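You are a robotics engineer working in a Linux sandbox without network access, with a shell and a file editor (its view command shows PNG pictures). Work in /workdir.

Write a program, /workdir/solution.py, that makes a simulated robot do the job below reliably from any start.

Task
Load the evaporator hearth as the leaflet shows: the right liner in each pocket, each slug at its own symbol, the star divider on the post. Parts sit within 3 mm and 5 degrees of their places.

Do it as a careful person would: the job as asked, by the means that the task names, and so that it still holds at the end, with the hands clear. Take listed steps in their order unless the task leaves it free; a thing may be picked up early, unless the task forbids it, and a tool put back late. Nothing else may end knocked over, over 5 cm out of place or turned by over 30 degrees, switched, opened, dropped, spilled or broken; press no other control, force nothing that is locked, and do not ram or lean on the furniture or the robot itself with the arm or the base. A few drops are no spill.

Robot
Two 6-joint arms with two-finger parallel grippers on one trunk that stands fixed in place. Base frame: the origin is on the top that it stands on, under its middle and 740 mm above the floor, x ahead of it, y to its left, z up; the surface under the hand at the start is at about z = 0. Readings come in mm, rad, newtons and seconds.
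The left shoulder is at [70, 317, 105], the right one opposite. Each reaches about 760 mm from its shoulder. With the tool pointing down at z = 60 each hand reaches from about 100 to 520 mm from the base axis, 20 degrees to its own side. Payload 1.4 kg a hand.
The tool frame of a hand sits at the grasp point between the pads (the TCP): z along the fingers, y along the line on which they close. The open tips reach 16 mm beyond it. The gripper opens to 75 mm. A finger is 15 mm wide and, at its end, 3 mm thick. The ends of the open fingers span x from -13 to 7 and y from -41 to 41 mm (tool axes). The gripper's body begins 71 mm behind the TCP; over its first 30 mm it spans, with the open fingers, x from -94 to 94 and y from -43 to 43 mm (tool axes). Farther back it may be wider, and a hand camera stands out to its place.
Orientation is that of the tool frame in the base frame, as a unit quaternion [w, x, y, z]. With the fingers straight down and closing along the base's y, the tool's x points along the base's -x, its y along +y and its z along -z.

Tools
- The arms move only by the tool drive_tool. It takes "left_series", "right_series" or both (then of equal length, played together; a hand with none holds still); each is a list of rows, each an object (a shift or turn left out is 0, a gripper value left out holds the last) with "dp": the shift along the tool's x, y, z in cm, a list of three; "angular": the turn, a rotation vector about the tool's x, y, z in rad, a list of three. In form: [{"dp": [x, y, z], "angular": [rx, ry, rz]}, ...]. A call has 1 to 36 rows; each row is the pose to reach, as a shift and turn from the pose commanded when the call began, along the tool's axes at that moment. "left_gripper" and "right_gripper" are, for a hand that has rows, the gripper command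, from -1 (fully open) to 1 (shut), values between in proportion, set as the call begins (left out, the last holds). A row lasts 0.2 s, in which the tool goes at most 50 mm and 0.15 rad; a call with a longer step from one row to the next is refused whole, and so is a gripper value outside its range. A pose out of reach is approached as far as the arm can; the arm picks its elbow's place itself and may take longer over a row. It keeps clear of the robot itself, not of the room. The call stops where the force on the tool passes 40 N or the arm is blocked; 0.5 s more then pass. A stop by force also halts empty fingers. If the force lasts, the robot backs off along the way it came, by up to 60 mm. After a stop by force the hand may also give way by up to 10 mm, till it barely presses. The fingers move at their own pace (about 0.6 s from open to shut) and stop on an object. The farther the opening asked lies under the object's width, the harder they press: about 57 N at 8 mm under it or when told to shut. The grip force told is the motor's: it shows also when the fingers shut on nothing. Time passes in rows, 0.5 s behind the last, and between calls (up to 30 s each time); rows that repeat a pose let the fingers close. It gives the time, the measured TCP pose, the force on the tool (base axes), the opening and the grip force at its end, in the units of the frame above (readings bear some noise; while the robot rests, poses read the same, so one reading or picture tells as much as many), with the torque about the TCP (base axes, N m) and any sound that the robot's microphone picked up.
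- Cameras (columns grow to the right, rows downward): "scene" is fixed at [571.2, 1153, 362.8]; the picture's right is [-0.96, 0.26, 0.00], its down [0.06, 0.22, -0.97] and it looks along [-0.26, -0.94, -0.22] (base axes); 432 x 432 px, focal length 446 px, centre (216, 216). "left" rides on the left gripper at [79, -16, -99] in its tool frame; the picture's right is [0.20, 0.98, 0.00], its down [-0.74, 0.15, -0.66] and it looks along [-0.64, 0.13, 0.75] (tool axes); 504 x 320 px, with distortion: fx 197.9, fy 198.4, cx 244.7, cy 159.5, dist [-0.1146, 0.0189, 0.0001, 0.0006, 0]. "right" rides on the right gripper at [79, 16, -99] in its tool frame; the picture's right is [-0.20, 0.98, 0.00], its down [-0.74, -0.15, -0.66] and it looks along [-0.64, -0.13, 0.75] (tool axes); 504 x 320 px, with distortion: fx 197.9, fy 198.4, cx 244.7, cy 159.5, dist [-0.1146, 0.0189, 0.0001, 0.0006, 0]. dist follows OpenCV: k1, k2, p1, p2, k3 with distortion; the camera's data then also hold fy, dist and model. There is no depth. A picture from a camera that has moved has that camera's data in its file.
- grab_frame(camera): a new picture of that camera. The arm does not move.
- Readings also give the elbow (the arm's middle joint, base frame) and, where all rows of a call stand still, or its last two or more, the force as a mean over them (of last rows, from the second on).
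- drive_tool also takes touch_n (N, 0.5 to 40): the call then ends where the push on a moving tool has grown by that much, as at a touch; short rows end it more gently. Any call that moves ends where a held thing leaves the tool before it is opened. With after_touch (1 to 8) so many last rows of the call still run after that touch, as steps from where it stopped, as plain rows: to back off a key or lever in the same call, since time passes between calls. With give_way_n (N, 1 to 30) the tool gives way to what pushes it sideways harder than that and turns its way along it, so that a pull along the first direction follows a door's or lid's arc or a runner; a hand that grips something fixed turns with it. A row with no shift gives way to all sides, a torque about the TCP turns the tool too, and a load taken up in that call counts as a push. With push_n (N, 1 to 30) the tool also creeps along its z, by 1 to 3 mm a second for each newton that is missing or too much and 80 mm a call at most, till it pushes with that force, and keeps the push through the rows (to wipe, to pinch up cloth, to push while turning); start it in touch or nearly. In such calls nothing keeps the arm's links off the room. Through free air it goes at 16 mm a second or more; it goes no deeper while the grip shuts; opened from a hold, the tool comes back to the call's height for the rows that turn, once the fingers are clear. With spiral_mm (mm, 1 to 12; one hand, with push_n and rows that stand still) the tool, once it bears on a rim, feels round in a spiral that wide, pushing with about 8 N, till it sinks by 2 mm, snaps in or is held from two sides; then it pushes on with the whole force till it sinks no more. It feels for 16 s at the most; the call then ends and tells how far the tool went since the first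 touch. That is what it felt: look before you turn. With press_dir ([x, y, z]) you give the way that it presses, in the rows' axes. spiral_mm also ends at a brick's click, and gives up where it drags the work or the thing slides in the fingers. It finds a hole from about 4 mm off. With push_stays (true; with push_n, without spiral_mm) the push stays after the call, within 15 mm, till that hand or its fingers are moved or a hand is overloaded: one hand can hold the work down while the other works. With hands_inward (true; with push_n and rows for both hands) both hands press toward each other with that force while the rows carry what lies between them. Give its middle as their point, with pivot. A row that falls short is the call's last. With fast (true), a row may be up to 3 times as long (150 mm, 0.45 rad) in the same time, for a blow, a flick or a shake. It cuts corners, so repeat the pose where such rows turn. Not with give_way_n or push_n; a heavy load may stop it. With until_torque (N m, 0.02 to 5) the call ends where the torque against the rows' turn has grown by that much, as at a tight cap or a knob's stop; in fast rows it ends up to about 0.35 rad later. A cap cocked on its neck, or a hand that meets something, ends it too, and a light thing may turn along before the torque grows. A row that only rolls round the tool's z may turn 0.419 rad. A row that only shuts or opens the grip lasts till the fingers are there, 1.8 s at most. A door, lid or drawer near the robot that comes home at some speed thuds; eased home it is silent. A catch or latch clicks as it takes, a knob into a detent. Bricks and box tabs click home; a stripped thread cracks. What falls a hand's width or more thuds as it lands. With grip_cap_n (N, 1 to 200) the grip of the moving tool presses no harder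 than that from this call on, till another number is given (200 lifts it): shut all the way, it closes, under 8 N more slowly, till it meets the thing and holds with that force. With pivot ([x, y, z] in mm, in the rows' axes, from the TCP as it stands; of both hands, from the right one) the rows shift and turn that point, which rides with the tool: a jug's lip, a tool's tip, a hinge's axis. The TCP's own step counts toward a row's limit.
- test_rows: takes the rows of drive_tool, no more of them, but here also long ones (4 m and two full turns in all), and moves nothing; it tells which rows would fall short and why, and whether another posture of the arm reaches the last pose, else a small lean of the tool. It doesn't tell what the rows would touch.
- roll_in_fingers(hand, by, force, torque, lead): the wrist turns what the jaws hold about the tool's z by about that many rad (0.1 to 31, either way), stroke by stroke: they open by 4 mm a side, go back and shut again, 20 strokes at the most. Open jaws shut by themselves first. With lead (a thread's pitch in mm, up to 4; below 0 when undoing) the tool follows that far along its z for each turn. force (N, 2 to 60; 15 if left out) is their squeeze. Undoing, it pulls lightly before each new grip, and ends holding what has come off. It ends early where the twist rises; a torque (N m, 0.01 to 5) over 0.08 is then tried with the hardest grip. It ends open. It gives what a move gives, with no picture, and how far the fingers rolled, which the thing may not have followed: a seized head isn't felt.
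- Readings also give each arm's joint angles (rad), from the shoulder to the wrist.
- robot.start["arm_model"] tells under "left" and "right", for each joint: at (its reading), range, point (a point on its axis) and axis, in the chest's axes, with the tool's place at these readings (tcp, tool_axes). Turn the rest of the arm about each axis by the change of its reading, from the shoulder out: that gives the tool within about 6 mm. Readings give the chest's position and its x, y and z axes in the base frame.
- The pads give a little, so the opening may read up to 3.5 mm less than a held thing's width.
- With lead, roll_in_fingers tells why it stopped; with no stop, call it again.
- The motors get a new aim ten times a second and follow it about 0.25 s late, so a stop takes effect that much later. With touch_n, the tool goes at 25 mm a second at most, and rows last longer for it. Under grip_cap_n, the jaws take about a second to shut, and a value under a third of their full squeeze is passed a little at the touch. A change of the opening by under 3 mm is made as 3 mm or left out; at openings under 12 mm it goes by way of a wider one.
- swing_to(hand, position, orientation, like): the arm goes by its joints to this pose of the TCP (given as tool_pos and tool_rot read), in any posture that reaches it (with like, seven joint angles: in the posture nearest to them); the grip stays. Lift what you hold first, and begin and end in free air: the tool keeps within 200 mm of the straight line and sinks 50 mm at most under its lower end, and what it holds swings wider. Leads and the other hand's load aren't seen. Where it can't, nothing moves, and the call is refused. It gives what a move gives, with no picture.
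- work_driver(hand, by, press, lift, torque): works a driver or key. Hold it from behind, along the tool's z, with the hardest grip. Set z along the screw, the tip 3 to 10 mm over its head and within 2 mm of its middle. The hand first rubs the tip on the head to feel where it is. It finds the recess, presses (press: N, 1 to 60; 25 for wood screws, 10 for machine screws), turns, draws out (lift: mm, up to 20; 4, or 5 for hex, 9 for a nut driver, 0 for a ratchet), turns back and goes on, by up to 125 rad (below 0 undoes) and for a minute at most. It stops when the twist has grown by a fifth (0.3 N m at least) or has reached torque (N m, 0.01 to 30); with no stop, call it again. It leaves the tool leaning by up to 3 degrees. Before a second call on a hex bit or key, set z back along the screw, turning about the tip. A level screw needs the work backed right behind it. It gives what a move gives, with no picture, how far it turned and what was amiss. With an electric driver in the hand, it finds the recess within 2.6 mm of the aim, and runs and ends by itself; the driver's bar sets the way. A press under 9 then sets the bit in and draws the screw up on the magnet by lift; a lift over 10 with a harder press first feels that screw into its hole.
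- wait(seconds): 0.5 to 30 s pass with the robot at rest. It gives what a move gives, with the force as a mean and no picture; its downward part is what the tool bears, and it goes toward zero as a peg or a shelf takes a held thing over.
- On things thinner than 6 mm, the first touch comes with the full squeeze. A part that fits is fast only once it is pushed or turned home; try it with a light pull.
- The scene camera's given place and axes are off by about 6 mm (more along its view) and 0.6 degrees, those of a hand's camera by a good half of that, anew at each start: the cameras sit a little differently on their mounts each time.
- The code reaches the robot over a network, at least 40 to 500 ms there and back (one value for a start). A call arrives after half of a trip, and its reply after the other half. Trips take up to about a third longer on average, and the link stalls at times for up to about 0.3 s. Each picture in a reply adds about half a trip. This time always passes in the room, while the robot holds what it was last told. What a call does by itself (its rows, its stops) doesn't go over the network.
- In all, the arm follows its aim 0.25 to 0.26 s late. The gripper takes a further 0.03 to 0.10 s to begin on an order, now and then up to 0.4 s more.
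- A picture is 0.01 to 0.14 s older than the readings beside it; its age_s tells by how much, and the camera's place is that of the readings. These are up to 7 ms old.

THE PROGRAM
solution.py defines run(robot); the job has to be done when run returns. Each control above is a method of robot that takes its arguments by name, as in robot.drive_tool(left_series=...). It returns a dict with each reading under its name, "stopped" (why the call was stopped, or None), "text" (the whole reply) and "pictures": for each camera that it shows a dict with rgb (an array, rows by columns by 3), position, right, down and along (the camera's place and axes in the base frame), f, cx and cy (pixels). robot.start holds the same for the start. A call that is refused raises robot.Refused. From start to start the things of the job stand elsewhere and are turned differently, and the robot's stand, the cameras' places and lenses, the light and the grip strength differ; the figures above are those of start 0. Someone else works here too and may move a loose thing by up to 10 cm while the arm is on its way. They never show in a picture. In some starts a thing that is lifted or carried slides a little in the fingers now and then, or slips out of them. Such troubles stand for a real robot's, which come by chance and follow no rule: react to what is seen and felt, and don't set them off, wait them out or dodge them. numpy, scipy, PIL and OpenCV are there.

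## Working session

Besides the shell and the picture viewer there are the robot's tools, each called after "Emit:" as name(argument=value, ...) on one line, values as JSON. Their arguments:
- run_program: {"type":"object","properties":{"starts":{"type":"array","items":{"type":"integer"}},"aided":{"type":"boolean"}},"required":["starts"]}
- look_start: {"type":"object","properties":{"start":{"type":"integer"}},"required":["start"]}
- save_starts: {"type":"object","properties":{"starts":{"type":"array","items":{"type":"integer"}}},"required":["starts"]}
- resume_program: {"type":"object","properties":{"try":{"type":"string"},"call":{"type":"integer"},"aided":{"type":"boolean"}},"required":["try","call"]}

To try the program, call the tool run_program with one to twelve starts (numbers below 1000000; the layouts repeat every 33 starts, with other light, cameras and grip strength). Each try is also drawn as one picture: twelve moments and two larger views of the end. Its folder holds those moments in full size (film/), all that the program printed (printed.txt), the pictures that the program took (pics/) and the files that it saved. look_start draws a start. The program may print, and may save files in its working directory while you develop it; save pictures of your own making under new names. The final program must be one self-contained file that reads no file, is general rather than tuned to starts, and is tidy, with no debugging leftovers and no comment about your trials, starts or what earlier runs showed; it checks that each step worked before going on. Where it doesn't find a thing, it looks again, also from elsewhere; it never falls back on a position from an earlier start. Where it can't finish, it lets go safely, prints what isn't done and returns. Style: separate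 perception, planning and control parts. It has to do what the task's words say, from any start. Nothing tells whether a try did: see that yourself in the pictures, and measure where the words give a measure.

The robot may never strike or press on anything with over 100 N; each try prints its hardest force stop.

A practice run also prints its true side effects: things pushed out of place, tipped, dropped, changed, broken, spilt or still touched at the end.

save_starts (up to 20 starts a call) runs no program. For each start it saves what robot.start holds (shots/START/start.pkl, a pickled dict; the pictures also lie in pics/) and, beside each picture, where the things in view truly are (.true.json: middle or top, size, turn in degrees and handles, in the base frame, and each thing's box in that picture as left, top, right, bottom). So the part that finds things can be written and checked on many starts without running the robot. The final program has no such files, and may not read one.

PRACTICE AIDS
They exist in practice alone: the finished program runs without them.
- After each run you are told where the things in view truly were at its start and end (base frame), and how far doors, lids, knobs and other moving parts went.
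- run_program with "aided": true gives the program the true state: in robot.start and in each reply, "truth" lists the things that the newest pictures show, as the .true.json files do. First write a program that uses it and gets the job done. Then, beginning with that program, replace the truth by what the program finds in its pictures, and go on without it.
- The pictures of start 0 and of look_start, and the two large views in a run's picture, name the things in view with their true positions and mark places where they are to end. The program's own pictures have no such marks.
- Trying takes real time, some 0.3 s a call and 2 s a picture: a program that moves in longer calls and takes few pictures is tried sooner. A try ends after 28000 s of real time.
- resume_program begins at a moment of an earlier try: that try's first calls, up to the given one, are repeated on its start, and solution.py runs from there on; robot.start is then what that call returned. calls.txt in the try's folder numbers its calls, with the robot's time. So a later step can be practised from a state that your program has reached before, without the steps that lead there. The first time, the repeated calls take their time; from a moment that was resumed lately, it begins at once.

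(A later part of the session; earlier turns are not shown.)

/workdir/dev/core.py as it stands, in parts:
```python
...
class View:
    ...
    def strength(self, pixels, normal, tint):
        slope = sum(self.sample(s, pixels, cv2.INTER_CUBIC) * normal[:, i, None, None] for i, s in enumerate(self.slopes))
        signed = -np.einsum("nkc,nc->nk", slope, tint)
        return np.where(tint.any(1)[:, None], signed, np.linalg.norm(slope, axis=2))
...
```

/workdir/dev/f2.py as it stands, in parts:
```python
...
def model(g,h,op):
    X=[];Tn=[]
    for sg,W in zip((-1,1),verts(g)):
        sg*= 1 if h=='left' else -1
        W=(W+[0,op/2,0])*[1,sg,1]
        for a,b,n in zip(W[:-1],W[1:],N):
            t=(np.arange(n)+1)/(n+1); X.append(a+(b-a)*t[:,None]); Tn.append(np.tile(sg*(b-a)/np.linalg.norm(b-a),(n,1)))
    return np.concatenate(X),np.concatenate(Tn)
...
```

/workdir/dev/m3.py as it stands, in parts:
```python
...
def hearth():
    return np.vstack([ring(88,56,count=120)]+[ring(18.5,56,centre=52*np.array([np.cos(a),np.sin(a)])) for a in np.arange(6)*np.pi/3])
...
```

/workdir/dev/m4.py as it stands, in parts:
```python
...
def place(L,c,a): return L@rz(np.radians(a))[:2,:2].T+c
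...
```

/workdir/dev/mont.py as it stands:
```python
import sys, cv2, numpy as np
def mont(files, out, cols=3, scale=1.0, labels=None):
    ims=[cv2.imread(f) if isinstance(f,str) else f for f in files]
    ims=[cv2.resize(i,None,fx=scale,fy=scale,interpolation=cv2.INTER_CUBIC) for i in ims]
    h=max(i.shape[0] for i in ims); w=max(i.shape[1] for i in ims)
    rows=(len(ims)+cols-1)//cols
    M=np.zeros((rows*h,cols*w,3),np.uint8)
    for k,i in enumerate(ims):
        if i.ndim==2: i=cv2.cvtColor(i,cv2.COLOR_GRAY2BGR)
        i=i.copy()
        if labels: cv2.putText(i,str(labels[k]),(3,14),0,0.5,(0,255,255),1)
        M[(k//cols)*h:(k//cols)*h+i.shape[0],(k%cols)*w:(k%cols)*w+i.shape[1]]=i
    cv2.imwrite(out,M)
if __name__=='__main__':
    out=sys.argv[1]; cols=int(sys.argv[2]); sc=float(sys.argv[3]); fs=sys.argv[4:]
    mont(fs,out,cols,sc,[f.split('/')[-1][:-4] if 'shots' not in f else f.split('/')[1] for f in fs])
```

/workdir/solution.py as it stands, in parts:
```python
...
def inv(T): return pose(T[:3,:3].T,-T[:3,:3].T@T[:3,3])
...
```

```bash
cd /workdir; cat > src/00_head.py <<'E'
"""Loads the evaporator hearth: six liners, six slugs and the star divider.

The arm's readings are only good to some millimetres and degrees, so every pick and every
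placement is steered by the hand's camera, which sees fingers, part and target in one picture.
Lengths are in mm, angles in rad, poses are 4 x 4 matrices in the base frame.
"""

import itertools
from dataclasses import dataclass, field

import cv2
import numpy as np
from scipy.spatial.transform import Rotation

# ======================================================================================
# The job and its things
# ======================================================================================

SYMBOLS = ("Au", "Ti", "Ge", "Al", "Cu", "SiO2")  # anticlockwise round the hearth
LINERS = ("graphite", "alumina", "molybdenum")
LEAFLET_STEPS = (  # (part, symbol of its pocket), in the leaflet's order; the divider follows
    ("graphite", "Al"), ("graphite", "Ti"), ("graphite", "SiO2"),
    ("alumina", "Ge"), ("molybdenum", "Cu"), ("molybdenum", "Au"),
    ("Ge", "Ge"), ("Ti", "Ti"), ("Au", "Au"),
    ("Al", "Al"), ("Cu", "Cu"), ("SiO2", "SiO2"),
)

HEARTH_RADIUS, HEARTH_TOP = 88.0, 56.0
POCKET_RING, POCKET_RADIUS, POCKET_FLOOR = 52.0, 18.5, 41.0
LABEL_INNER, LABEL_OUTER, LABEL_WIDTH = 74.5, 86.5, 24.0
POST_RADIUS, POST_TOP = 7.5, 72.0
TRAY_SIZES = {"liner": (230.0, 160.0), "slug": (200.0, 140.0)}
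TRAY_FLOOR, TRAY_RIM = 4.0, 12.0
LINER_BORE = 15.6
BLADE_REACH, BLADE_HEIGHT, BLADE_THICKNESS, HUB_RADIUS = 70.0, 18.0, 2.0, 13.0
LEAFLET_WIDTH, LEAFLET_DEPTH, LEAFLET_HEIGHT, LEAFLET_LEAN = 420.0, 193.0, 265.0, 0.47


@dataclass(frozen=True)
class Shape:
    """A kind of part. Its frame sits at the middle of its foot."""

    name: str
    radius: float  # where it is gripped
    foot: float  # radius of its foot
    height: float
    seat: float  # height of its foot in the loaded hearth
    bite: float  # how far the fingertips reach below its top


LINER = Shape("liner", 19.0, 14.0, 23.0, POCKET_FLOOR, 7.0)
SLUG = Shape("slug", 15.0, 10.5, 24.0, POCKET_FLOOR + 3.0, 6.0)
DIVIDER = Shape("divider", 11.0, HUB_RADIUS, 46.0, HEARTH_TOP, 12.0)


def shape_of(kind):
    return LINER if kind in LINERS else SLUG if kind in SYMBOLS else DIVIDER


class Trouble(Exception):
    """A step did not work."""


# ======================================================================================
# Geometry
# ======================================================================================

UP = np.array([0.0, 0.0, 1.0])
SIXTH = np.pi / 3


def turn(vector):
    return cv2.Rodrigues(np.asarray(vector, float))[0]


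def turn_z(angle):
    return turn(angle * UP)


def turn_vector(axes):
    return Rotation.from_matrix(axes).as_rotvec()


def frame(axes, origin):
    pose = np.eye(4)
    pose[:3, :3], pose[:3, 3] = axes, origin
    return pose


def standing(place, yaw=0.0, height=0.0):
    """The pose of an upright thing."""
    return frame(turn_z(yaw), [place[0], place[1], height])


def shifted(pose, shift):
    return frame(pose[:3, :3], pose[:3, 3] + shift)


def inverse(pose):
    return frame(pose[:3, :3].T, -pose[:3, :3].T @ pose[:3, 3])


def carry(pose, points):
    return np.asarray(points) @ pose[:3, :3].T + pose[:3, 3]


def unit(vectors):
    return vectors / (np.linalg.norm(vectors, axis=-1, keepdims=True) + 1e-12)


def direction(angle):
    return np.stack([np.cos(angle), np.sin(angle)], -1)


def wrap(angle, period=2 * np.pi):
    return (angle + period / 2) % period - period / 2


def yaw_of(pose):
    return np.arctan2(pose[1, 0] - pose[0, 1], pose[0, 0] + pose[1, 1])


def tilt_of(pose):
    return np.arccos(np.clip(pose[2, 2], -1.0, 1.0))


def apart(one, other):
    """The distance between two poses, seen from above."""
    return np.linalg.norm(one[:2, 3] - other[:2, 3])


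def grid(reach, step, first=(1.0, 0.0, 0.0), second=(0.0, 1.0, 0.0)):
    """Shifts that fill a square spanned by two directions."""
    steps = np.arange(-round(reach / step), round(reach / step) + 1) * step
    return np.array(list(itertools.product(steps, steps))) @ np.array([first, second])


def pocket_place(symbol):
    """The middle of a pocket in the hearth's frame."""
    return POCKET_RING * direction(SYMBOLS.index(symbol) * SIXTH)


E
cat > src/10_view.py <<'E'
# ======================================================================================
# Perception: outlines and their fit to a picture
# ======================================================================================
# An outline has one row for each point on an edge: its place, the edge's direction (the thing
# lies to the left, seen from the camera) and the tint that the thing has more of than its ground.

ANY = np.zeros(3)
BRIGHT = np.full(3, 0.58)
BLUISH = np.array([-1.4, 0.0, 1.4])


def ring(radius, height, tint=ANY, centre=(0.0, 0.0), count=48):
    out = direction(np.arange(count) * 2 * np.pi / count)
    flat = np.zeros(count)
    return np.c_[centre + radius * out, flat + height, -out[:, 1], out[:, 0], flat, np.tile(tint, (count, 1))]


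def stroke(start, end, count, tint=ANY):
    start, end = np.asarray(start, float), np.asarray(end, float)
    share = (np.arange(count)[:, None] + 1) / (count + 1)
    return np.c_[start + share * (end - start), np.tile(np.r_[unit(end - start), tint], (count, 1))]


def moved(pose, outline):
    return np.c_[carry(pose, outline[:, :3]), outline[:, 3:6] @ pose[:3, :3].T, outline[:, 6:]]


def facing(outline, eye):
    """For level edges: the sine of the angle at which the wall under each point shows to the eye."""
    return np.sum(np.cross(outline[:, 3:6], UP) * unit(eye - outline[:, :3]), axis=1)


@dataclass
class Fit:
    motion: np.ndarray  # takes the outline to where the picture shows it
    quality: float  # share of the visible points that lie on a clear edge
    seen: float  # share of the points that are visible
    spread: np.ndarray  # standard deviations of shift and turn


class View:
    """A picture and the pose of the camera that took it."""

    def __init__(self, picture, pose, balance=1.0):
        self.pose = pose
        self.rgb = (np.asarray(picture["rgb"]) * balance / 255).astype(np.float32)
        self.focal = np.array([picture["f"], picture.get("fy", picture["f"])])
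        self.middle = np.array([picture["cx"], picture["cy"]])
        self.distortion = np.array(picture.get("dist", np.zeros(5)), float)
        smooth = cv2.GaussianBlur(self.rgb, (0, 0), 0.6)
        self.slopes = [cv2.Scharr(smooth, -1, *order, scale=1 / 32) for order in ((1, 0), (0, 1))]
        self.free = np.zeros(self.rgb.shape[:2], np.uint8)
        self.free[2:-2, 2:-2] = 1

    @property
    def eye(self):
        return self.pose[:3, 3]

    def pixels(self, points):
        local = (np.asarray(points) - self.eye) @ self.pose[:3, :3]
        depth = np.maximum(local[..., 2], 0.3 * np.linalg.norm(local, axis=-1))
        x, y = local[..., 0] / depth, local[..., 1] / depth
        k1, k2, p1, p2, _ = self.distortion
        r2 = x * x + y * y
        gain = 1 + k1 * r2 + k2 * r2 * r2
        bent = np.stack([x * gain + 2 * p1 * x * y + p2 * (r2 + 2 * x * x),
                         y * gain + p1 * (r2 + 2 * y * y) + 2 * p2 * x * y], -1)
        return bent * self.focal + self.middle

    @staticmethod
    def sample(image, pixels, mode=cv2.INTER_LINEAR):
        return cv2.remap(image, pixels.astype(np.float32), None, mode)

    def colours(self, points):
        """The colours at a table of points, and whether each is in sight."""
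        pixels = self.pixels(points)
        return self.sample(self.rgb, pixels), self.sample(self.free, pixels, cv2.INTER_NEAREST) > 0

    def plan(self, pose, reach, step):
        """The picture redrawn on the x-y plane of a pose: colours, visibility and places."""
        x, y = (np.arange(-r, r + step / 2, step) for r in np.broadcast_to(reach, 2))
        places = carry(pose, np.dstack([*np.meshgrid(x, y), np.zeros((len(y), len(x)))]))
        return (*self.colours(places), places)

    def hide(self, corners, margin=2):
        """Marks what lies behind a convex body as out of sight."""
        hull = cv2.convexHull(np.round(self.pixels(corners)).astype(np.int32))
        cv2.fillConvexPoly(self.free, hull, 0)
        cv2.polylines(self.free, [hull], True, 0, 2 * margin - 1)

    def trace(self, outline):
        """Where an outline's points show, and their outward normals in the picture."""
        at = self.pixels(outline[:, :3])
        along = unit(self.pixels(outline[:, :3] + 0.1 * outline[:, 3:6]) - at)
        return at, np.c_[-along[:, 1], along[:, 0]]

    def strength(self, pixels, normal, tint):
        """How steeply the colour changes across each edge, at several pixels for each."""
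        slope = sum(self.sample(image, pixels, cv2.INTER_CUBIC) * normal[:, axis, None, None]
                    for axis, image in enumerate(self.slopes))
        signed = np.maximum(-np.einsum("nkc,nc->nk", slope, tint), 0.0)
        return np.where(tint.any(1)[:, None], signed, np.linalg.norm(slope, axis=2))

    def search(self, outline, shifts):
        """The shift that lays an outline best on the picture's edges, and its score."""
        _, normal = self.trace(outline)
        pixels = self.pixels(outline[:, None, :3] + shifts)
        across = self.strength(pixels, normal, outline[:, 6:]) ** 2
        along = self.strength(pixels, normal[:, ::-1] * [1, -1], 0 * outline[:, 6:]) ** 2
        free = self.sample(self.free, pixels, cv2.INTER_NEAREST)
        score = (free * across / (across + 4 * along + 0.03 ** 2)).sum(0) / (free.sum(0) + 0.1 * len(outline))
        return shifts[score.argmax()], score.max()

    def edges(self, at, normal, tint, reach):
        """For each point: how far off the nearest clear edge is, its weight, and whether it is in sight."""
        steps = np.arange(-reach - 0.5, reach + 0.51, 0.5)
        pixels = at[:, None] + normal[:, None] * steps[:, None]
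        strength = self.strength(pixels, normal, tint)
        free = self.sample(self.free, pixels, cv2.INTER_NEAREST) > 0
        before, here, after = strength[:, :-2], strength[:, 1:-1], strength[:, 2:]
        peak = (here >= before) & (here > after) & (here > 0.01) & free[:, 1:-1]
        best = np.argmax(peak * here * np.exp(-(steps[1:-1] / reach) ** 2), axis=1)
        before, here, after, peak = (a[np.arange(len(at)), best] for a in (before, here, after, peak))
        offset = steps[best + 1] + peak * 0.25 * (after - before) / (np.abs(2 * here - before - after) + 1e-9)
        seen = free[:, len(steps) // 2]
        return offset, seen * peak * here ** 2 / (here ** 2 + 0.03 ** 2), seen

    def fit(self, outline, pivot, spread, reaches=(3, 2, 1.5, 1.5)):
        """Moves an outline onto the edges; spread says how freely it shifts and turns in the pivot's axes."""
        local = moved(inverse(pivot), outline)
        prior = np.diag(1 / np.square(spread))
        step = np.zeros(6)
        for reach in reaches:
            pose = pivot @ frame(turn(step[3:]), step[:3])
            placed = moved(pose, local)
            at, normal = self.trace(placed)
            offset, weight, seen = self.edges(at, normal, local[:, 6:], reach)
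            by_shift = np.stack([10 * np.sum((self.pixels(placed[:, :3] + 0.1 * axis) - at) * normal, axis=1)
                                 for axis in pose[:3, :3].T], axis=1)
            slope = np.c_[by_shift, np.cross(local[:, :3], by_shift)]
            change = np.zeros(6)
            for width in np.array([1.0, 0.7, 0.5, 0.4]) * reach:
                trust = weight / (1 + ((offset - slope @ change) / width) ** 2) ** 2 / (0.5 * reach) ** 2
                information = slope.T @ (trust[:, None] * slope) + prior
                change = np.linalg.solve(information, slope.T @ (trust * offset) - prior @ step)
            step += change
        agreeing = weight * (np.abs(offset - slope @ change) < 1.0)
        return Fit(pivot @ frame(turn(step[3:]), step[:3]) @ inverse(pivot), agreeing.sum() / max(seen.sum(), 1),
                   seen.mean(), np.sqrt(np.diag(np.linalg.inv(information))))


# ======================================================================================
# Perception: the hand in its own camera
# ======================================================================================

FINGER_END = 14.1


def finger_corners(side, opening):
    """The corners of both fingers' silhouettes in the tool frame; side is 1 for the left hand, else -1."""
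    end = [[-7.4, 0, FINGER_END], [5.6, 0, FINGER_END], [5.6, 2.7, FINGER_END], [5.6, 7.5, -12.6], [5.6, 23.2, -50.1]]
    near = np.array([[-49.9, 1.4, -45], *end, [5.6, 25.8, -61.9], [-40, 25.8, -61.9]])
    far = np.array([[-49.9, 0.0, -45], *end, [5.6, 23.0, -70.5], [-20, 23.0, -70.5]])
    return [(corners + [0, opening / 2, 0]) * [1, sign, 1] for corners, sign in ((near, -side), (far, side))]


def nominal_mount(side):
    axes = np.array([[0.2025, -0.7386, -0.643], [0.9793, 0.1527, 0.133], [0.0, -0.6566, 0.7543]])
    mirrored = np.diag([1, side, 1]) @ axes @ np.diag([side, 1, 1])
    return frame(turn(turn_vector(mirrored)), [78.6, -16.1 * side, -99.5])


def find_mount(picture, side, opening):
    """The camera's true pose in the tool frame, from where it sees the fingers; None if it can't."""
    view = View(picture, nominal_mount(side))
    outline = np.vstack([stroke(*(start, end)[::sign], count, -BRIGHT)
                         for corners, sign in zip(finger_corners(side, opening), (side, -side))
                         for start, end, count in zip(corners, corners[1:], (14, 2, 2, 5, 12, 3, 5))])
    fit = view.fit(outline, view.pose, [2.5, 2.5, 5, 0.004, 0.004, 0.004], (18, 14, 10, 6, 4, 2, 1.5, 1, 1))
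    return inverse(fit.motion) @ view.pose if fit.quality > 0.6 else None


def hide_hand(view, tool, side, opening):
    for corners in finger_corners(side, opening):
        view.hide(carry(tool, corners[:5]))
        view.hide(carry(tool, corners[[0, 4, 5, 6, 7]]))
    view.hide(carry(tool, list(itertools.product((-90, 6), (-60, 0, 60), (-66, -130)))))


def find_balance(pictures):
    """Gains that take the colour cast out of a camera's pictures of a mostly grey room."""
    colours = np.vstack([np.asarray(picture["rgb"])[::4, ::4].reshape(-1, 3) for picture in pictures]).astype(float)
    colours = colours[(colours.min(1) > 70) & (colours.max(1) < 245)]
    return 1 / np.median(colours / colours.mean(1, keepdims=True), axis=0)


E
cat > src/30_plan.py <<'E'
# ======================================================================================
# Planning
# ======================================================================================

JOINTS = [0, 1, 3, 4, 5, 6]  # the readings that belong to real joints
JOINT_MARGIN = 0.06


@dataclass
class Part:
    kind: str
    pose: np.ndarray


@dataclass
class Bench:
    """What is known of the things on the bench."""

    hearth: np.ndarray = None
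    leaflet: np.ndarray = None
    trays: dict = field(default_factory=dict)
    loose: list = field(default_factory=list)  # parts that have been seen outside their places
    loaded: list = field(default_factory=list)  # the leaflet's steps that are done


class Chain:
    """The kinematics of one arm."""

    def __init__(self, model, chest):
        self.rest = np.array(model["at"])[JOINTS]
        self.low, self.high = np.array(model["range"])[JOINTS].T
        self.points = np.array(model["point"])[JOINTS] + chest
        self.axes = unit(np.array(model["axis"])[JOINTS])
        self.tool = frame(turn(turn_vector(np.array(model["tool_axes"]).T)), np.array(model["tcp"]) + chest)
        self.foot = self.points[0, :2]

    def bearing(self, place):
        return np.arctan2(place[1] - self.foot[1], place[0] - self.foot[0])

    def links(self, joints):
        """The tool's pose, and a point on and the direction of each joint's axis."""
        pose, points, axes = np.eye(4), [], []
        for point, axis, angle in zip(self.points, self.axes, joints - self.rest):
            points.append(carry(pose, point))
            axes.append(pose[:3, :3] @ axis)
            rotation = turn(axis * angle)
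            pose = pose @ frame(rotation, point - rotation @ point)
        return pose @ self.tool, np.array(points), np.array(axes)

    def pose(self, joints):
        return self.links(joints)[0]

    def step(self, joints, start, goal):
        """The change of the joints that takes the tool from one pose to another nearby."""
        pose, points, axes = self.links(joints)
        slope = np.r_[np.cross(axes, pose[:3, 3] - points).T, 200 * axes.T]
        miss = np.r_[goal[:3, 3] - start[:3, 3], 200 * turn_vector(goal[:3, :3] @ start[:3, :3].T)]
        return np.linalg.solve(slope.T @ slope + 10 * np.eye(6), slope.T @ miss)

    def solve(self, goal, margin=JOINT_MARGIN):
        """The joint angles for a pose, elbow up; None if it is out of reach."""
        swing = self.bearing(carry(goal, [-44, 0, -165])) - self.bearing(self.points[3])
        joints = np.array([self.rest[0] + self.axes[0, 2] * swing, 0.4, 1.5, 1.0, np.pi / 2, 0.0])
        for _ in range(25):
            change = self.step(joints, self.pose(joints), goal)
            joints += change / max(1.0, np.abs(change).max() / 0.5)
            if np.abs(change).max() < 1e-4:
                inside = np.all((joints > self.low + margin) & (joints < self.high - margin))
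                exact = np.linalg.norm(self.pose(joints)[:3, 3] - goal[:3, 3]) < 0.2
                return joints if inside and exact and joints[2] > 0.35 + 3 * margin else None
        return None

    def balls(self, joints, opening):
        """Balls (x, y, z, radius) that cover the hand, and others that cover the wrist and forearm."""
        pose, points, _ = self.links(joints)
        finger = np.array([[2, 1.5, 11, 4], [-4, 1.5, 11, 4], [0, 3, 0, 6], [-11, 3, 0, 6], [-3, 6, -16, 10],
                           [-20, 4, -16, 10], [-18, 8, -40, 24], [-10, 8, -60, 22], [-55, 4, -64, 24]])
        finger = finger + [0, opening / 2, 0, 0]
        body = [[x, y, -86, 30] for x in (-20, -70) for y in (-28, 28)]
        hand = np.vstack([finger, finger * [1, -1, 1, 1], body, [[-44, 0, -135, 38], [30, 0, -112, 18]],
                          [[86, y, -106, 26] for y in (-16, 16)]])
        hand[:, :3] = carry(pose, hand[:, :3])
        wrist = carry(pose, [-44, 0, -165])
        forearm = [np.r_[points[3] + share * (points[2] - points[3]), 48] for share in np.linspace(0, 1, 6)]
        return hand, np.vstack([np.r_[wrist + 1.4 * (points[4] - wrist), 44], *forearm])


def hand_axes(heading, tilt):
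    """Fingers down and closing level, then leant by tilt so that they point along the heading."""
    return turn_z(heading) @ turn([0.0, -tilt, 0.0]) @ np.diag([-1.0, 1.0, -1.0])


def gap_to_drum(balls, place, radius, top):
    outside = np.c_[np.linalg.norm(balls[:, :2] - place, axis=1) - radius, balls[:, 2] - top]
    distance = np.linalg.norm(np.maximum(outside, 0), axis=1) + np.minimum(outside.max(1), 0)
    return np.min(distance - balls[:, 3])


def gap_to_rod(balls, start, end, radius):
    along = np.subtract(end, start)
    share = np.clip((balls[:, :3] - start) @ along / (along @ along), 0, 1)
    return np.min(np.linalg.norm(balls[:, :3] - start - share[:, None] * along, axis=1) - balls[:, 3]) - radius


def gap_to_leaflet(balls, leaflet):
    x, y, z = carry(inverse(leaflet), balls[:, :3]).T
    front = z * np.sin(LEAFLET_LEAN) - (y + LEAFLET_DEPTH / 2) * np.cos(LEAFLET_LEAN)
    section = np.max([front, y - LEAFLET_DEPTH / 2, z - LEAFLET_HEIGHT], axis=0)
    outside = np.c_[np.abs(x) - LEAFLET_WIDTH / 2, section]
    return np.min(np.linalg.norm(np.maximum(outside, 0), axis=1) + np.minimum(outside.max(1), 0) - balls[:, 3])


def crowding(chain, bench, joints, opening, spared=None):
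    """0 where a posture keeps a comfortable distance from everything, 1 or more where it touches."""
    hand, arm = chain.balls(joints, opening)
    both = np.vstack([hand, arm])
    shoulder, elbow = chain.links(joints)[1][1:3]
    gaps = [(np.min(both[:, 2] - both[:, 3]), 2),
            (gap_to_drum(both, (0, 0), 55, 75), 20),
            (gap_to_rod(both, (0, 0, 90), (-130, 0, 600), 36), 20),
            (gap_to_drum(hand, chain.foot, 50, 130), 20),
            (gap_to_rod(hand, shoulder, elbow, 45), 20)]
    if bench.hearth is not None:
        gaps.append((gap_to_drum(both[both[:, 3] > 8], bench.hearth[:2, 3], HEARTH_RADIUS, POST_TOP - 4), 6))
    if bench.leaflet is not None:
        gaps.append((gap_to_leaflet(both, bench.leaflet), 30))
    for part in bench.loose:
        if part is not spared:
            shape, (x, y, z) = shape_of(part.kind), part.pose[:3, 3]
            gaps.append((gap_to_drum(hand, (x, y), shape.radius, z + shape.height), 6))
            if shape is DIVIDER:
                gaps.append((gap_to_drum(hand, (x, y), BLADE_REACH, z + BLADE_HEIGHT), 6))
    return max(0.0, *(1 - gap / comfortable for gap, comfortable in gaps))


def viewing_pose(target, distance, heading, tilt):
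    """The tool's pose from which its camera sees a point clear of the fingers."""
    axes = hand_axes(heading, tilt)
    in_tool = np.array([79.0, 0.0, -99.0]) + distance * unit(np.array([-0.36, 0.0, 0.93]))
    return frame(axes, target - axes @ in_tool)


def plan_view(arm, bench, target, distance, aside=0.0):
    """A free posture that looks down on a point as steeply as the arm can; None if there is none."""
    best = (np.inf, None)
    for cost, tilt, roll in sorted((tilt + 0.6 * abs(roll - aside), tilt, roll)
                                   for tilt in np.arange(0.0, 0.9, 0.1) for roll in np.arange(-1.5, 1.6, 0.3)):
        if cost >= best[0]:
            break
        pose = viewing_pose(target, distance, arm.chain.bearing(target) + roll, tilt)
        pose[2, 3] = max(pose[2, 3], TRAVEL_HEIGHT)
        joints = arm.joints_for(pose)
        if joints is not None:
            crowd = crowding(arm.chain, bench, joints, 75)
            if crowd < 0.5 and cost + 2 * crowd < best[0]:
                best = (cost + 2 * crowd, pose)
    return best[1]


TRAVEL_HEIGHT = 115.0

E
cat > src/40_arm.py <<'E'
# ======================================================================================
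# Control: one arm
# ======================================================================================

FRICTION = np.radians([0.3, 0.9, 0.85, 0.65, 0.6, 0.55])  # how far each joint stops short of its aim
SLUGGISHNESS = np.array([0.0, 0.0, 0.0, 0.8, 0.5, 0.5])  # rows by which the wrist trails the other joints
FULL_OPENING = 75.0
FAST, SLOW, CREEP = 32.0, 6.0, 1.5  # mm a row


class Arm:
    """Moves one arm, making up for its joints' friction and for the error of its readings."""

    def __init__(self, robot, hand):
        self.robot, self.hand, self.side = robot, hand, 1 if hand == "left" else -1
        self.chain = Chain(robot.start["arm_model"][hand], np.array(robot.start["chest position"]))
        self.reply = robot.start
        self.aim = None  # the joint angles last commanded, while they are known
        self.lead = np.array([-FRICTION, FRICTION])  # aim minus angle at rest, after a move down and up
        self.rising = np.zeros(6, int)
        self.lean = np.zeros(3)  # turn from the read to the true tool, in the axes of the arm's plane
        self.rise = 0.0  # the true tool's height over the read one
        self.doubt = np.array([6.0, 0.06, 0.06])  # of the rise and of the lean's level parts
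        self.mount = nominal_mount(self.side)
        self.balance = np.ones(3)

    def reading(self, name):
        return np.array(self.reply[f"{self.hand}_{name}"], float)

    @property
    def joints(self):
        return self.reading("joint angles")[JOINTS]

    @property
    def opening(self):
        return float(self.reading("opening"))

    @property
    def read_pose(self):
        return frame(Rotation.from_quat(np.roll(self.reading("tool_rot"), -1)).as_matrix(), self.reading("tool_pos"))

    def lean_at(self, pose):
        return turn(turn_z(self.chain.bearing(pose[:3, 3])) @ self.lean)

    @property
    def pose(self):
        """Where the tool is believed to be."""
        read = self.read_pose
        return frame(self.lean_at(read) @ read[:3, :3], read[:3, 3] + self.rise * UP)

    def as_read(self, pose):
        return frame(self.lean_at(pose).T @ pose[:3, :3], pose[:3, 3] - self.rise * UP)

    def believe(self, pose):
        """Takes on the height and attitude that a picture has shown the tool to have."""
        read = self.read_pose
        self.lean = turn_z(-self.chain.bearing(read[:3, 3])) @ turn_vector(pose[:3, :3] @ read[:3, :3].T)
        self.rise = pose[2, 3] - read[2, 3]

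    def joints_for(self, pose, margin=JOINT_MARGIN):
        return self.chain.solve(self.as_read(pose), margin)

    def picture(self):
        return self.robot.grab_frame(camera=self.hand)["pictures"][self.hand]

    def view(self, picture=None):
        view = View(picture or self.picture(), self.pose @ self.mount, self.balance)
        hide_hand(view, self.pose, self.side, self.opening)
        return view

    def take(self, reply):
        """Keeps a call's readings; the farther the tool went, the less is known of their error."""
        before = self.read_pose
        self.reply = reply
        change = inverse(before) @ self.read_pose
        travel = np.linalg.norm(change[:3, 3]) + 150 * np.linalg.norm(turn_vector(change[:3, :3]))
        self.doubt = np.minimum(np.hypot(self.doubt, (travel + 10) * np.array([0.012, 6e-5, 6e-5])), [6.0, 0.06, 0.06])
        if reply["stopped"] or "short" in reply["text"]:
            self.aim = None

    def swing(self, joints):
        """Goes through free air to given joint angles, which also makes the aim known."""
        pose = self.chain.pose(joints)
        quaternion = np.roll(Rotation.from_matrix(pose[:3, :3]).as_quat(), 1)
        reply = self.robot.swing_to(hand=self.hand, position=pose[:3, 3].tolist(), orientation=quaternion.tolist(),
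                                    like=np.insert(joints, 2, 0.0).tolist())
        self.aim = joints
        self.take(reply)

    def send(self, aims, **options):
        """Drives through a list of joint angles, one for each row."""
        for first in range(0, len(aims), 36):
            batch = aims[first:first + 36]
            start = inverse(self.chain.pose(self.joints if self.aim is None else self.aim))
            steps = [start @ self.chain.pose(aim) for aim in batch]
            rows = [{"dp": (step[:3, 3] / 10).tolist(), "angular": turn_vector(step[:3, :3]).tolist()} for step in steps]
            reply = self.robot.drive_tool(**{f"{self.hand}_series": rows}, **options)
            self.aim = batch[-1]
            self.take(reply)
            if reply["stopped"]:
                raise Trouble(f"the {self.hand} arm was stopped: {reply['stopped']}")

    def follow(self, waypoints, pace, rest=3):
        """Moves the joints through waypoints, easing in and out, with each aim ahead by the joint's friction."""
        corners = np.array([self.joints, *waypoints])
        fine = np.vstack([corners[:1], *(np.linspace(a, b, 7)[1:] for a, b in zip(corners, corners[1:]))])
        poses = [self.chain.pose(joints) for joints in fine]
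        steps = [inverse(a) @ b for a, b in zip(poses, poses[1:])]
        way = np.cumsum([0.0] + [max(np.linalg.norm(step[:3, 3]), 320 * np.linalg.norm(turn_vector(step[:3, :3])))
                                 for step in steps])
        count = int(np.ceil(way[-1] / pace)) + 2
        speed = np.minimum(np.minimum(np.arange(1, count + 1), np.arange(count, 0, -1)), 3.0)
        marks = np.r_[0.0, np.cumsum(speed)] / speed.sum() * way[-1]
        track = np.stack([np.interp(marks, way, column) for column in fine.T], axis=1)
        lead = np.zeros(6) if self.aim is None else self.aim - self.joints
        aims = []
        for last, here, coming in zip(track, track[1:], [*track[2:], track[-1]]):
            moving = np.abs(here - last) > 1e-6
            self.rising = np.where(moving, here > last, self.rising)
            wanted = np.where(moving, self.lead[self.rising, np.arange(6)], lead)
            lead = wanted if way[-1] < 40 or pace <= SLOW else lead + np.clip(wanted - lead, -0.012, 0.012)
            aims.append(np.clip(here + lead + SLUGGISHNESS * (coming - here), self.chain.low + 0.01, self.chain.high - 0.01))
        self.send(aims + aims[-1:] * rest)

    def settle(self, goal, tolerance, rounds=6):
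        """Corrects the joints until the readings put the tool at a nearby pose."""
        goal = self.as_read(goal)
        for _ in range(rounds):
            miss = inverse(self.read_pose) @ goal
            if np.linalg.norm(miss[:3, 3]) < tolerance and np.linalg.norm(turn_vector(miss[:3, :3])) < 0.02:
                break
            lead = self.aim - self.joints
            self.lead[self.rising, np.arange(6)] = np.clip(lead, -3 * FRICTION, 3 * FRICTION)
            change = self.chain.step(self.joints, self.read_pose, goal)
            self.follow([self.joints + change * (np.abs(change) > 0.001 * tolerance)], SLOW, rest=1)

    def line(self, goal, pace, rest=3):
        """Moves the tool straight to a pose."""
        start = self.pose
        swing = turn_vector(goal[:3, :3] @ start[:3, :3].T)
        shift = goal[:3, 3] - start[:3, 3]
        shares = np.linspace(0, 1, 2 + int(np.linalg.norm(shift) / 20))[1:]
        waypoints = [self.joints_for(frame(turn(s * swing) @ start[:3, :3], start[:3, 3] + s * shift), 0.0) for s in shares]
        if any(joints is None for joints in waypoints):
            raise Trouble(f"the {self.hand} arm can't reach along a straight line")
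        self.follow(waypoints, pace, rest)

    def grip(self, opening, rows=3, **options):
        options[f"{self.hand}_gripper"] = float(np.clip(1 - 2 * opening / FULL_OPENING, -1, 1))
        self.send([self.joints if self.aim is None else self.aim] * rows, **options)


E
cat > dev/e4.py <<'E'
import pickle
def run(robot):
    np.set_printoptions(precision=2,suppress=True,linewidth=200)
    out=open('out.txt','w'); LOG=[]
    def P(*a): print(*a,file=out,flush=True)
    L,R=Arm(robot,'left'),Arm(robot,'right'); bench=Bench(); truth={}
    def snap(arm,tag):
        r=robot.grab_frame(camera=arm.hand); p=r['pictures'][arm.hand]
        for x in r['truth']: truth[x['name']]=x
        LOG.append(dict(tag=tag,hand=arm.hand,pic=p,read=arm.read_pose,opening=arm.opening,truth=r['truth'])); return arm.view(p)
    def polar(arm,az,r,z,t): return frame(hand_axes(az,t),[*(arm.chain.foot+r*direction(az)),z])
    try:
        L.mount=find_mount(robot.start['pictures']['left'],1,75)
        for a in (L,R): a.swing(a.joints)
        R.follow([R.joints_for(polar(R,az,190,190,.5)) for az in (R.chain.bearing(R.pose[:3,3]),-1.5)],FAST,0)
        L.follow([L.joints_for(polar(L,L.chain.bearing(L.pose[:3,3]),190,160,.15))],FAST,0)
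        V=[]
        for az in (.5,-.3,-1.1):
            L.follow([L.joints_for(polar(L,az,190,160,.15))],FAST); V.append(snap(L,'sweep'))
        x=truth['leaflet']; bench.leaflet=standing(x['centre'],np.radians(x['yaw']))
        c,ok,pl=V[1].plan(standing((350,200),0,56),300,4); m=((c[...,0]-c[...,2])/(c.sum(2)+.05)>.07)&ok
        k=cv2.circle(np.zeros((45,45),np.float32),(22,22),22,1,-1); s=cv2.filter2D(m.astype(np.float32),-1,k); H=pl.reshape(-1,3)[s.argmax()]; bench.hearth=standing(H); P(H)
        def look(t,d,tag,aside=0.):
            p=plan_view(L,bench,np.array(t,float),d,aside)
            if p is None: P('no view',tag); return
            q=L.joints_for(p); P(tag,p[:3,3],q,[round(crowding(L.chain,bench,j,75),2) for j in np.linspace(L.joints,q,7)])
            L.follow([q],FAST); snap(L,tag); return p
        look(truth['liner tray']['centre'],270,'liner'); look(truth['liner tray']['centre'],210,'liner')
        p=look(H,220,'hearth')
        rs=np.random.default_rng(0)
        for i in range(3):
            g=frame(hand_axes(L.chain.bearing(H),.2),H+[*rs.uniform(-50,50,2),60])
            for dz in (0,-25):
                g=shifted(g,[0,0,dz]); L.line(g,SLOW if dz else FAST); P('line',L.pose[:3,3]-g[:3,3],np.degrees(L.aim-L.joints))
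                for j in range(4):
                    L.settle(g,.4,1); P('   ',L.pose[:3,3]-g[:3,3],np.degrees(L.aim-L.joints))
            snap(L,'hearthlow'); L.line(shifted(g,[0,0,25]),SLOW,0)
        look(truth['slug tray']['centre'],250,'slug')
        look(truth['star divider']['centre'],300,'star'); look(truth['star divider']['centre'],190,'star')
    except Exception as e:
        import traceback; traceback.print_exc(); P(L.reply['text'])
    pickle.dump(dict(start=dict(robot.start),log=LOG),open('log.pkl','wb'))
E
cat src/*.py dev/e4.py > solution.py; python3 -c "import solution"
```

```text
(no output)
```

Emit:
run_program(starts=[0], aided=true)

```text
start 0: the program ran to its end; ended at 21 s after 10 calls; force stops 0; side effects: none; picture: runs/008_start0/film.png
truly, at the start (base frame, mm): molybdenum liner middle [554.0, 340.0, 16.0], turned -169.0 degrees; gold slug middle [172.0, 40.0, 16.0], turned -81.0 degrees; graphite liner middle [610.0, 421.0, 16.0], turned -169.0 degrees; titanium slug middle [129.0, 117.0, 16.0], turned -117.0 degrees; alumina liner middle [472.0, 396.0, 16.0], turned -169.0 degrees; germanium slug middle [206.0, 159.0, 16.0], turned -99.0 degrees; graphite liner middle [485.0, 327.0, 16.0], turned -169.0 degrees; aluminium slug middle [112.0, 57.0, 16.0], turned -108.0 degrees; molybdenum liner middle [541.0, 409.0, 16.0], turned -169.0 degrees; copper slug middle [147.0, 176.0, 16.0], turned -126.0 degrees; graphite liner middle [622.0, 353.0, 16.0], turned -169.0 degrees; silica slug middle [189.0, 100.0, 16.0], turned -90.0 degrees; star divider middle [272.0, -202.0, 23.0], turned 4.0 degrees; leaflet middle [623.0, 19.0, 133.0], turned -142.0 degrees; slug tray middle [159.0, 108.0, 6.0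], turned -106.0 degrees; liner tray middle [547.0, 374.0, 6.0], turned -169.0 degrees
truly, at the end (base frame, mm): molybdenum liner middle [554.0, 340.0, 16.0], turned -169.0 degrees; gold slug middle [172.0, 40.0, 16.0], turned -81.0 degrees; graphite liner middle [610.0, 421.0, 16.0], turned -169.0 degrees; titanium slug middle [129.0, 117.0, 16.0], turned -117.0 degrees; alumina liner middle [472.0, 396.0, 16.0], turned -169.0 degrees; germanium slug middle [206.0, 159.0, 16.0], turned -99.0 degrees; graphite liner middle [485.0, 327.0, 16.0], turned -169.0 degrees; aluminium slug middle [112.0, 57.0, 16.0], turned -108.0 degrees; molybdenum liner middle [541.0, 409.0, 16.0], turned -169.0 degrees; copper slug middle [147.0, 176.0, 16.0], turned -126.0 degrees; graphite liner middle [622.0, 353.0, 16.0], turned -169.0 degrees; silica slug middle [189.0, 100.0, 16.0], turned -90.0 degrees; star divider middle [272.0, -202.0, 23.0], turned 4.0 degrees; slug tray middle [159.0, 108.0, 6.0], turned -106.0 degrees; glove box middle [-60.0, -647.0, 35.0], turned -131.0 degrees
Traceback (most recent call last):
  File "solution.py", line 671, in run
    x=truth['leaflet']; bench.leaflet=standing(x['centre'],np.radians(x['yaw']))
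      ~~~~~^^^^^^^^^^^
KeyError: 'leaflet'
```

```bash
cd /workdir; R=$(ls -d runs/*_start0 | tail -1); cat $R/out.txt;  python3 dev/mont.py view/a.png 4 0.9 $(ls $R/pics/*.png | tail -n +4)
```

```text
time: 20.8
left_tool_pos: [145.0, 127.9, 156.2]
left_tool_rot: [0.057, 0.516, 0.853, -0.043]
left_force: [1.9, -0.9, 2.7]
left_mean force: [1.5, -0.72, 2.42]
left_ft_torque: [0.05, 0.01, 0.01]
left_opening: 75.0
left_finger_force: 0.1
left_joint angles: [1.1, -0.258, 0.0, 1.909, 1.349, 1.559, 0.012]
left_elbow: [38.0, 342.0, 360.0]
right_tool_pos: [71.1, -486.6, 190.6]
right_tool_rot: [0.179, 0.659, 0.708, -0.178]
right_force: [2.8, 1.8, 1.3]
right_mean force: [2.06, 0.29, 1.29]
right_ft_torque: [0.06, 0.01, -0.06]
right_opening: 75.0
right_finger_force: 0.0
right_joint angles: [-1.494, -0.583, 0.0, 2.002, 1.213, 1.59, 0.0]
right_elbow: [50.0, -175.1, 324.9]
left joints allow a turn about the tool's z of: [2.269, -2.269]
chest position: [-0.0, 0.0, 105.0]
chest axes: [[1.0, 0.0, 0.0], [0.0, 1.0, 0.0], [0.0, 0.0, 1.0]]
```

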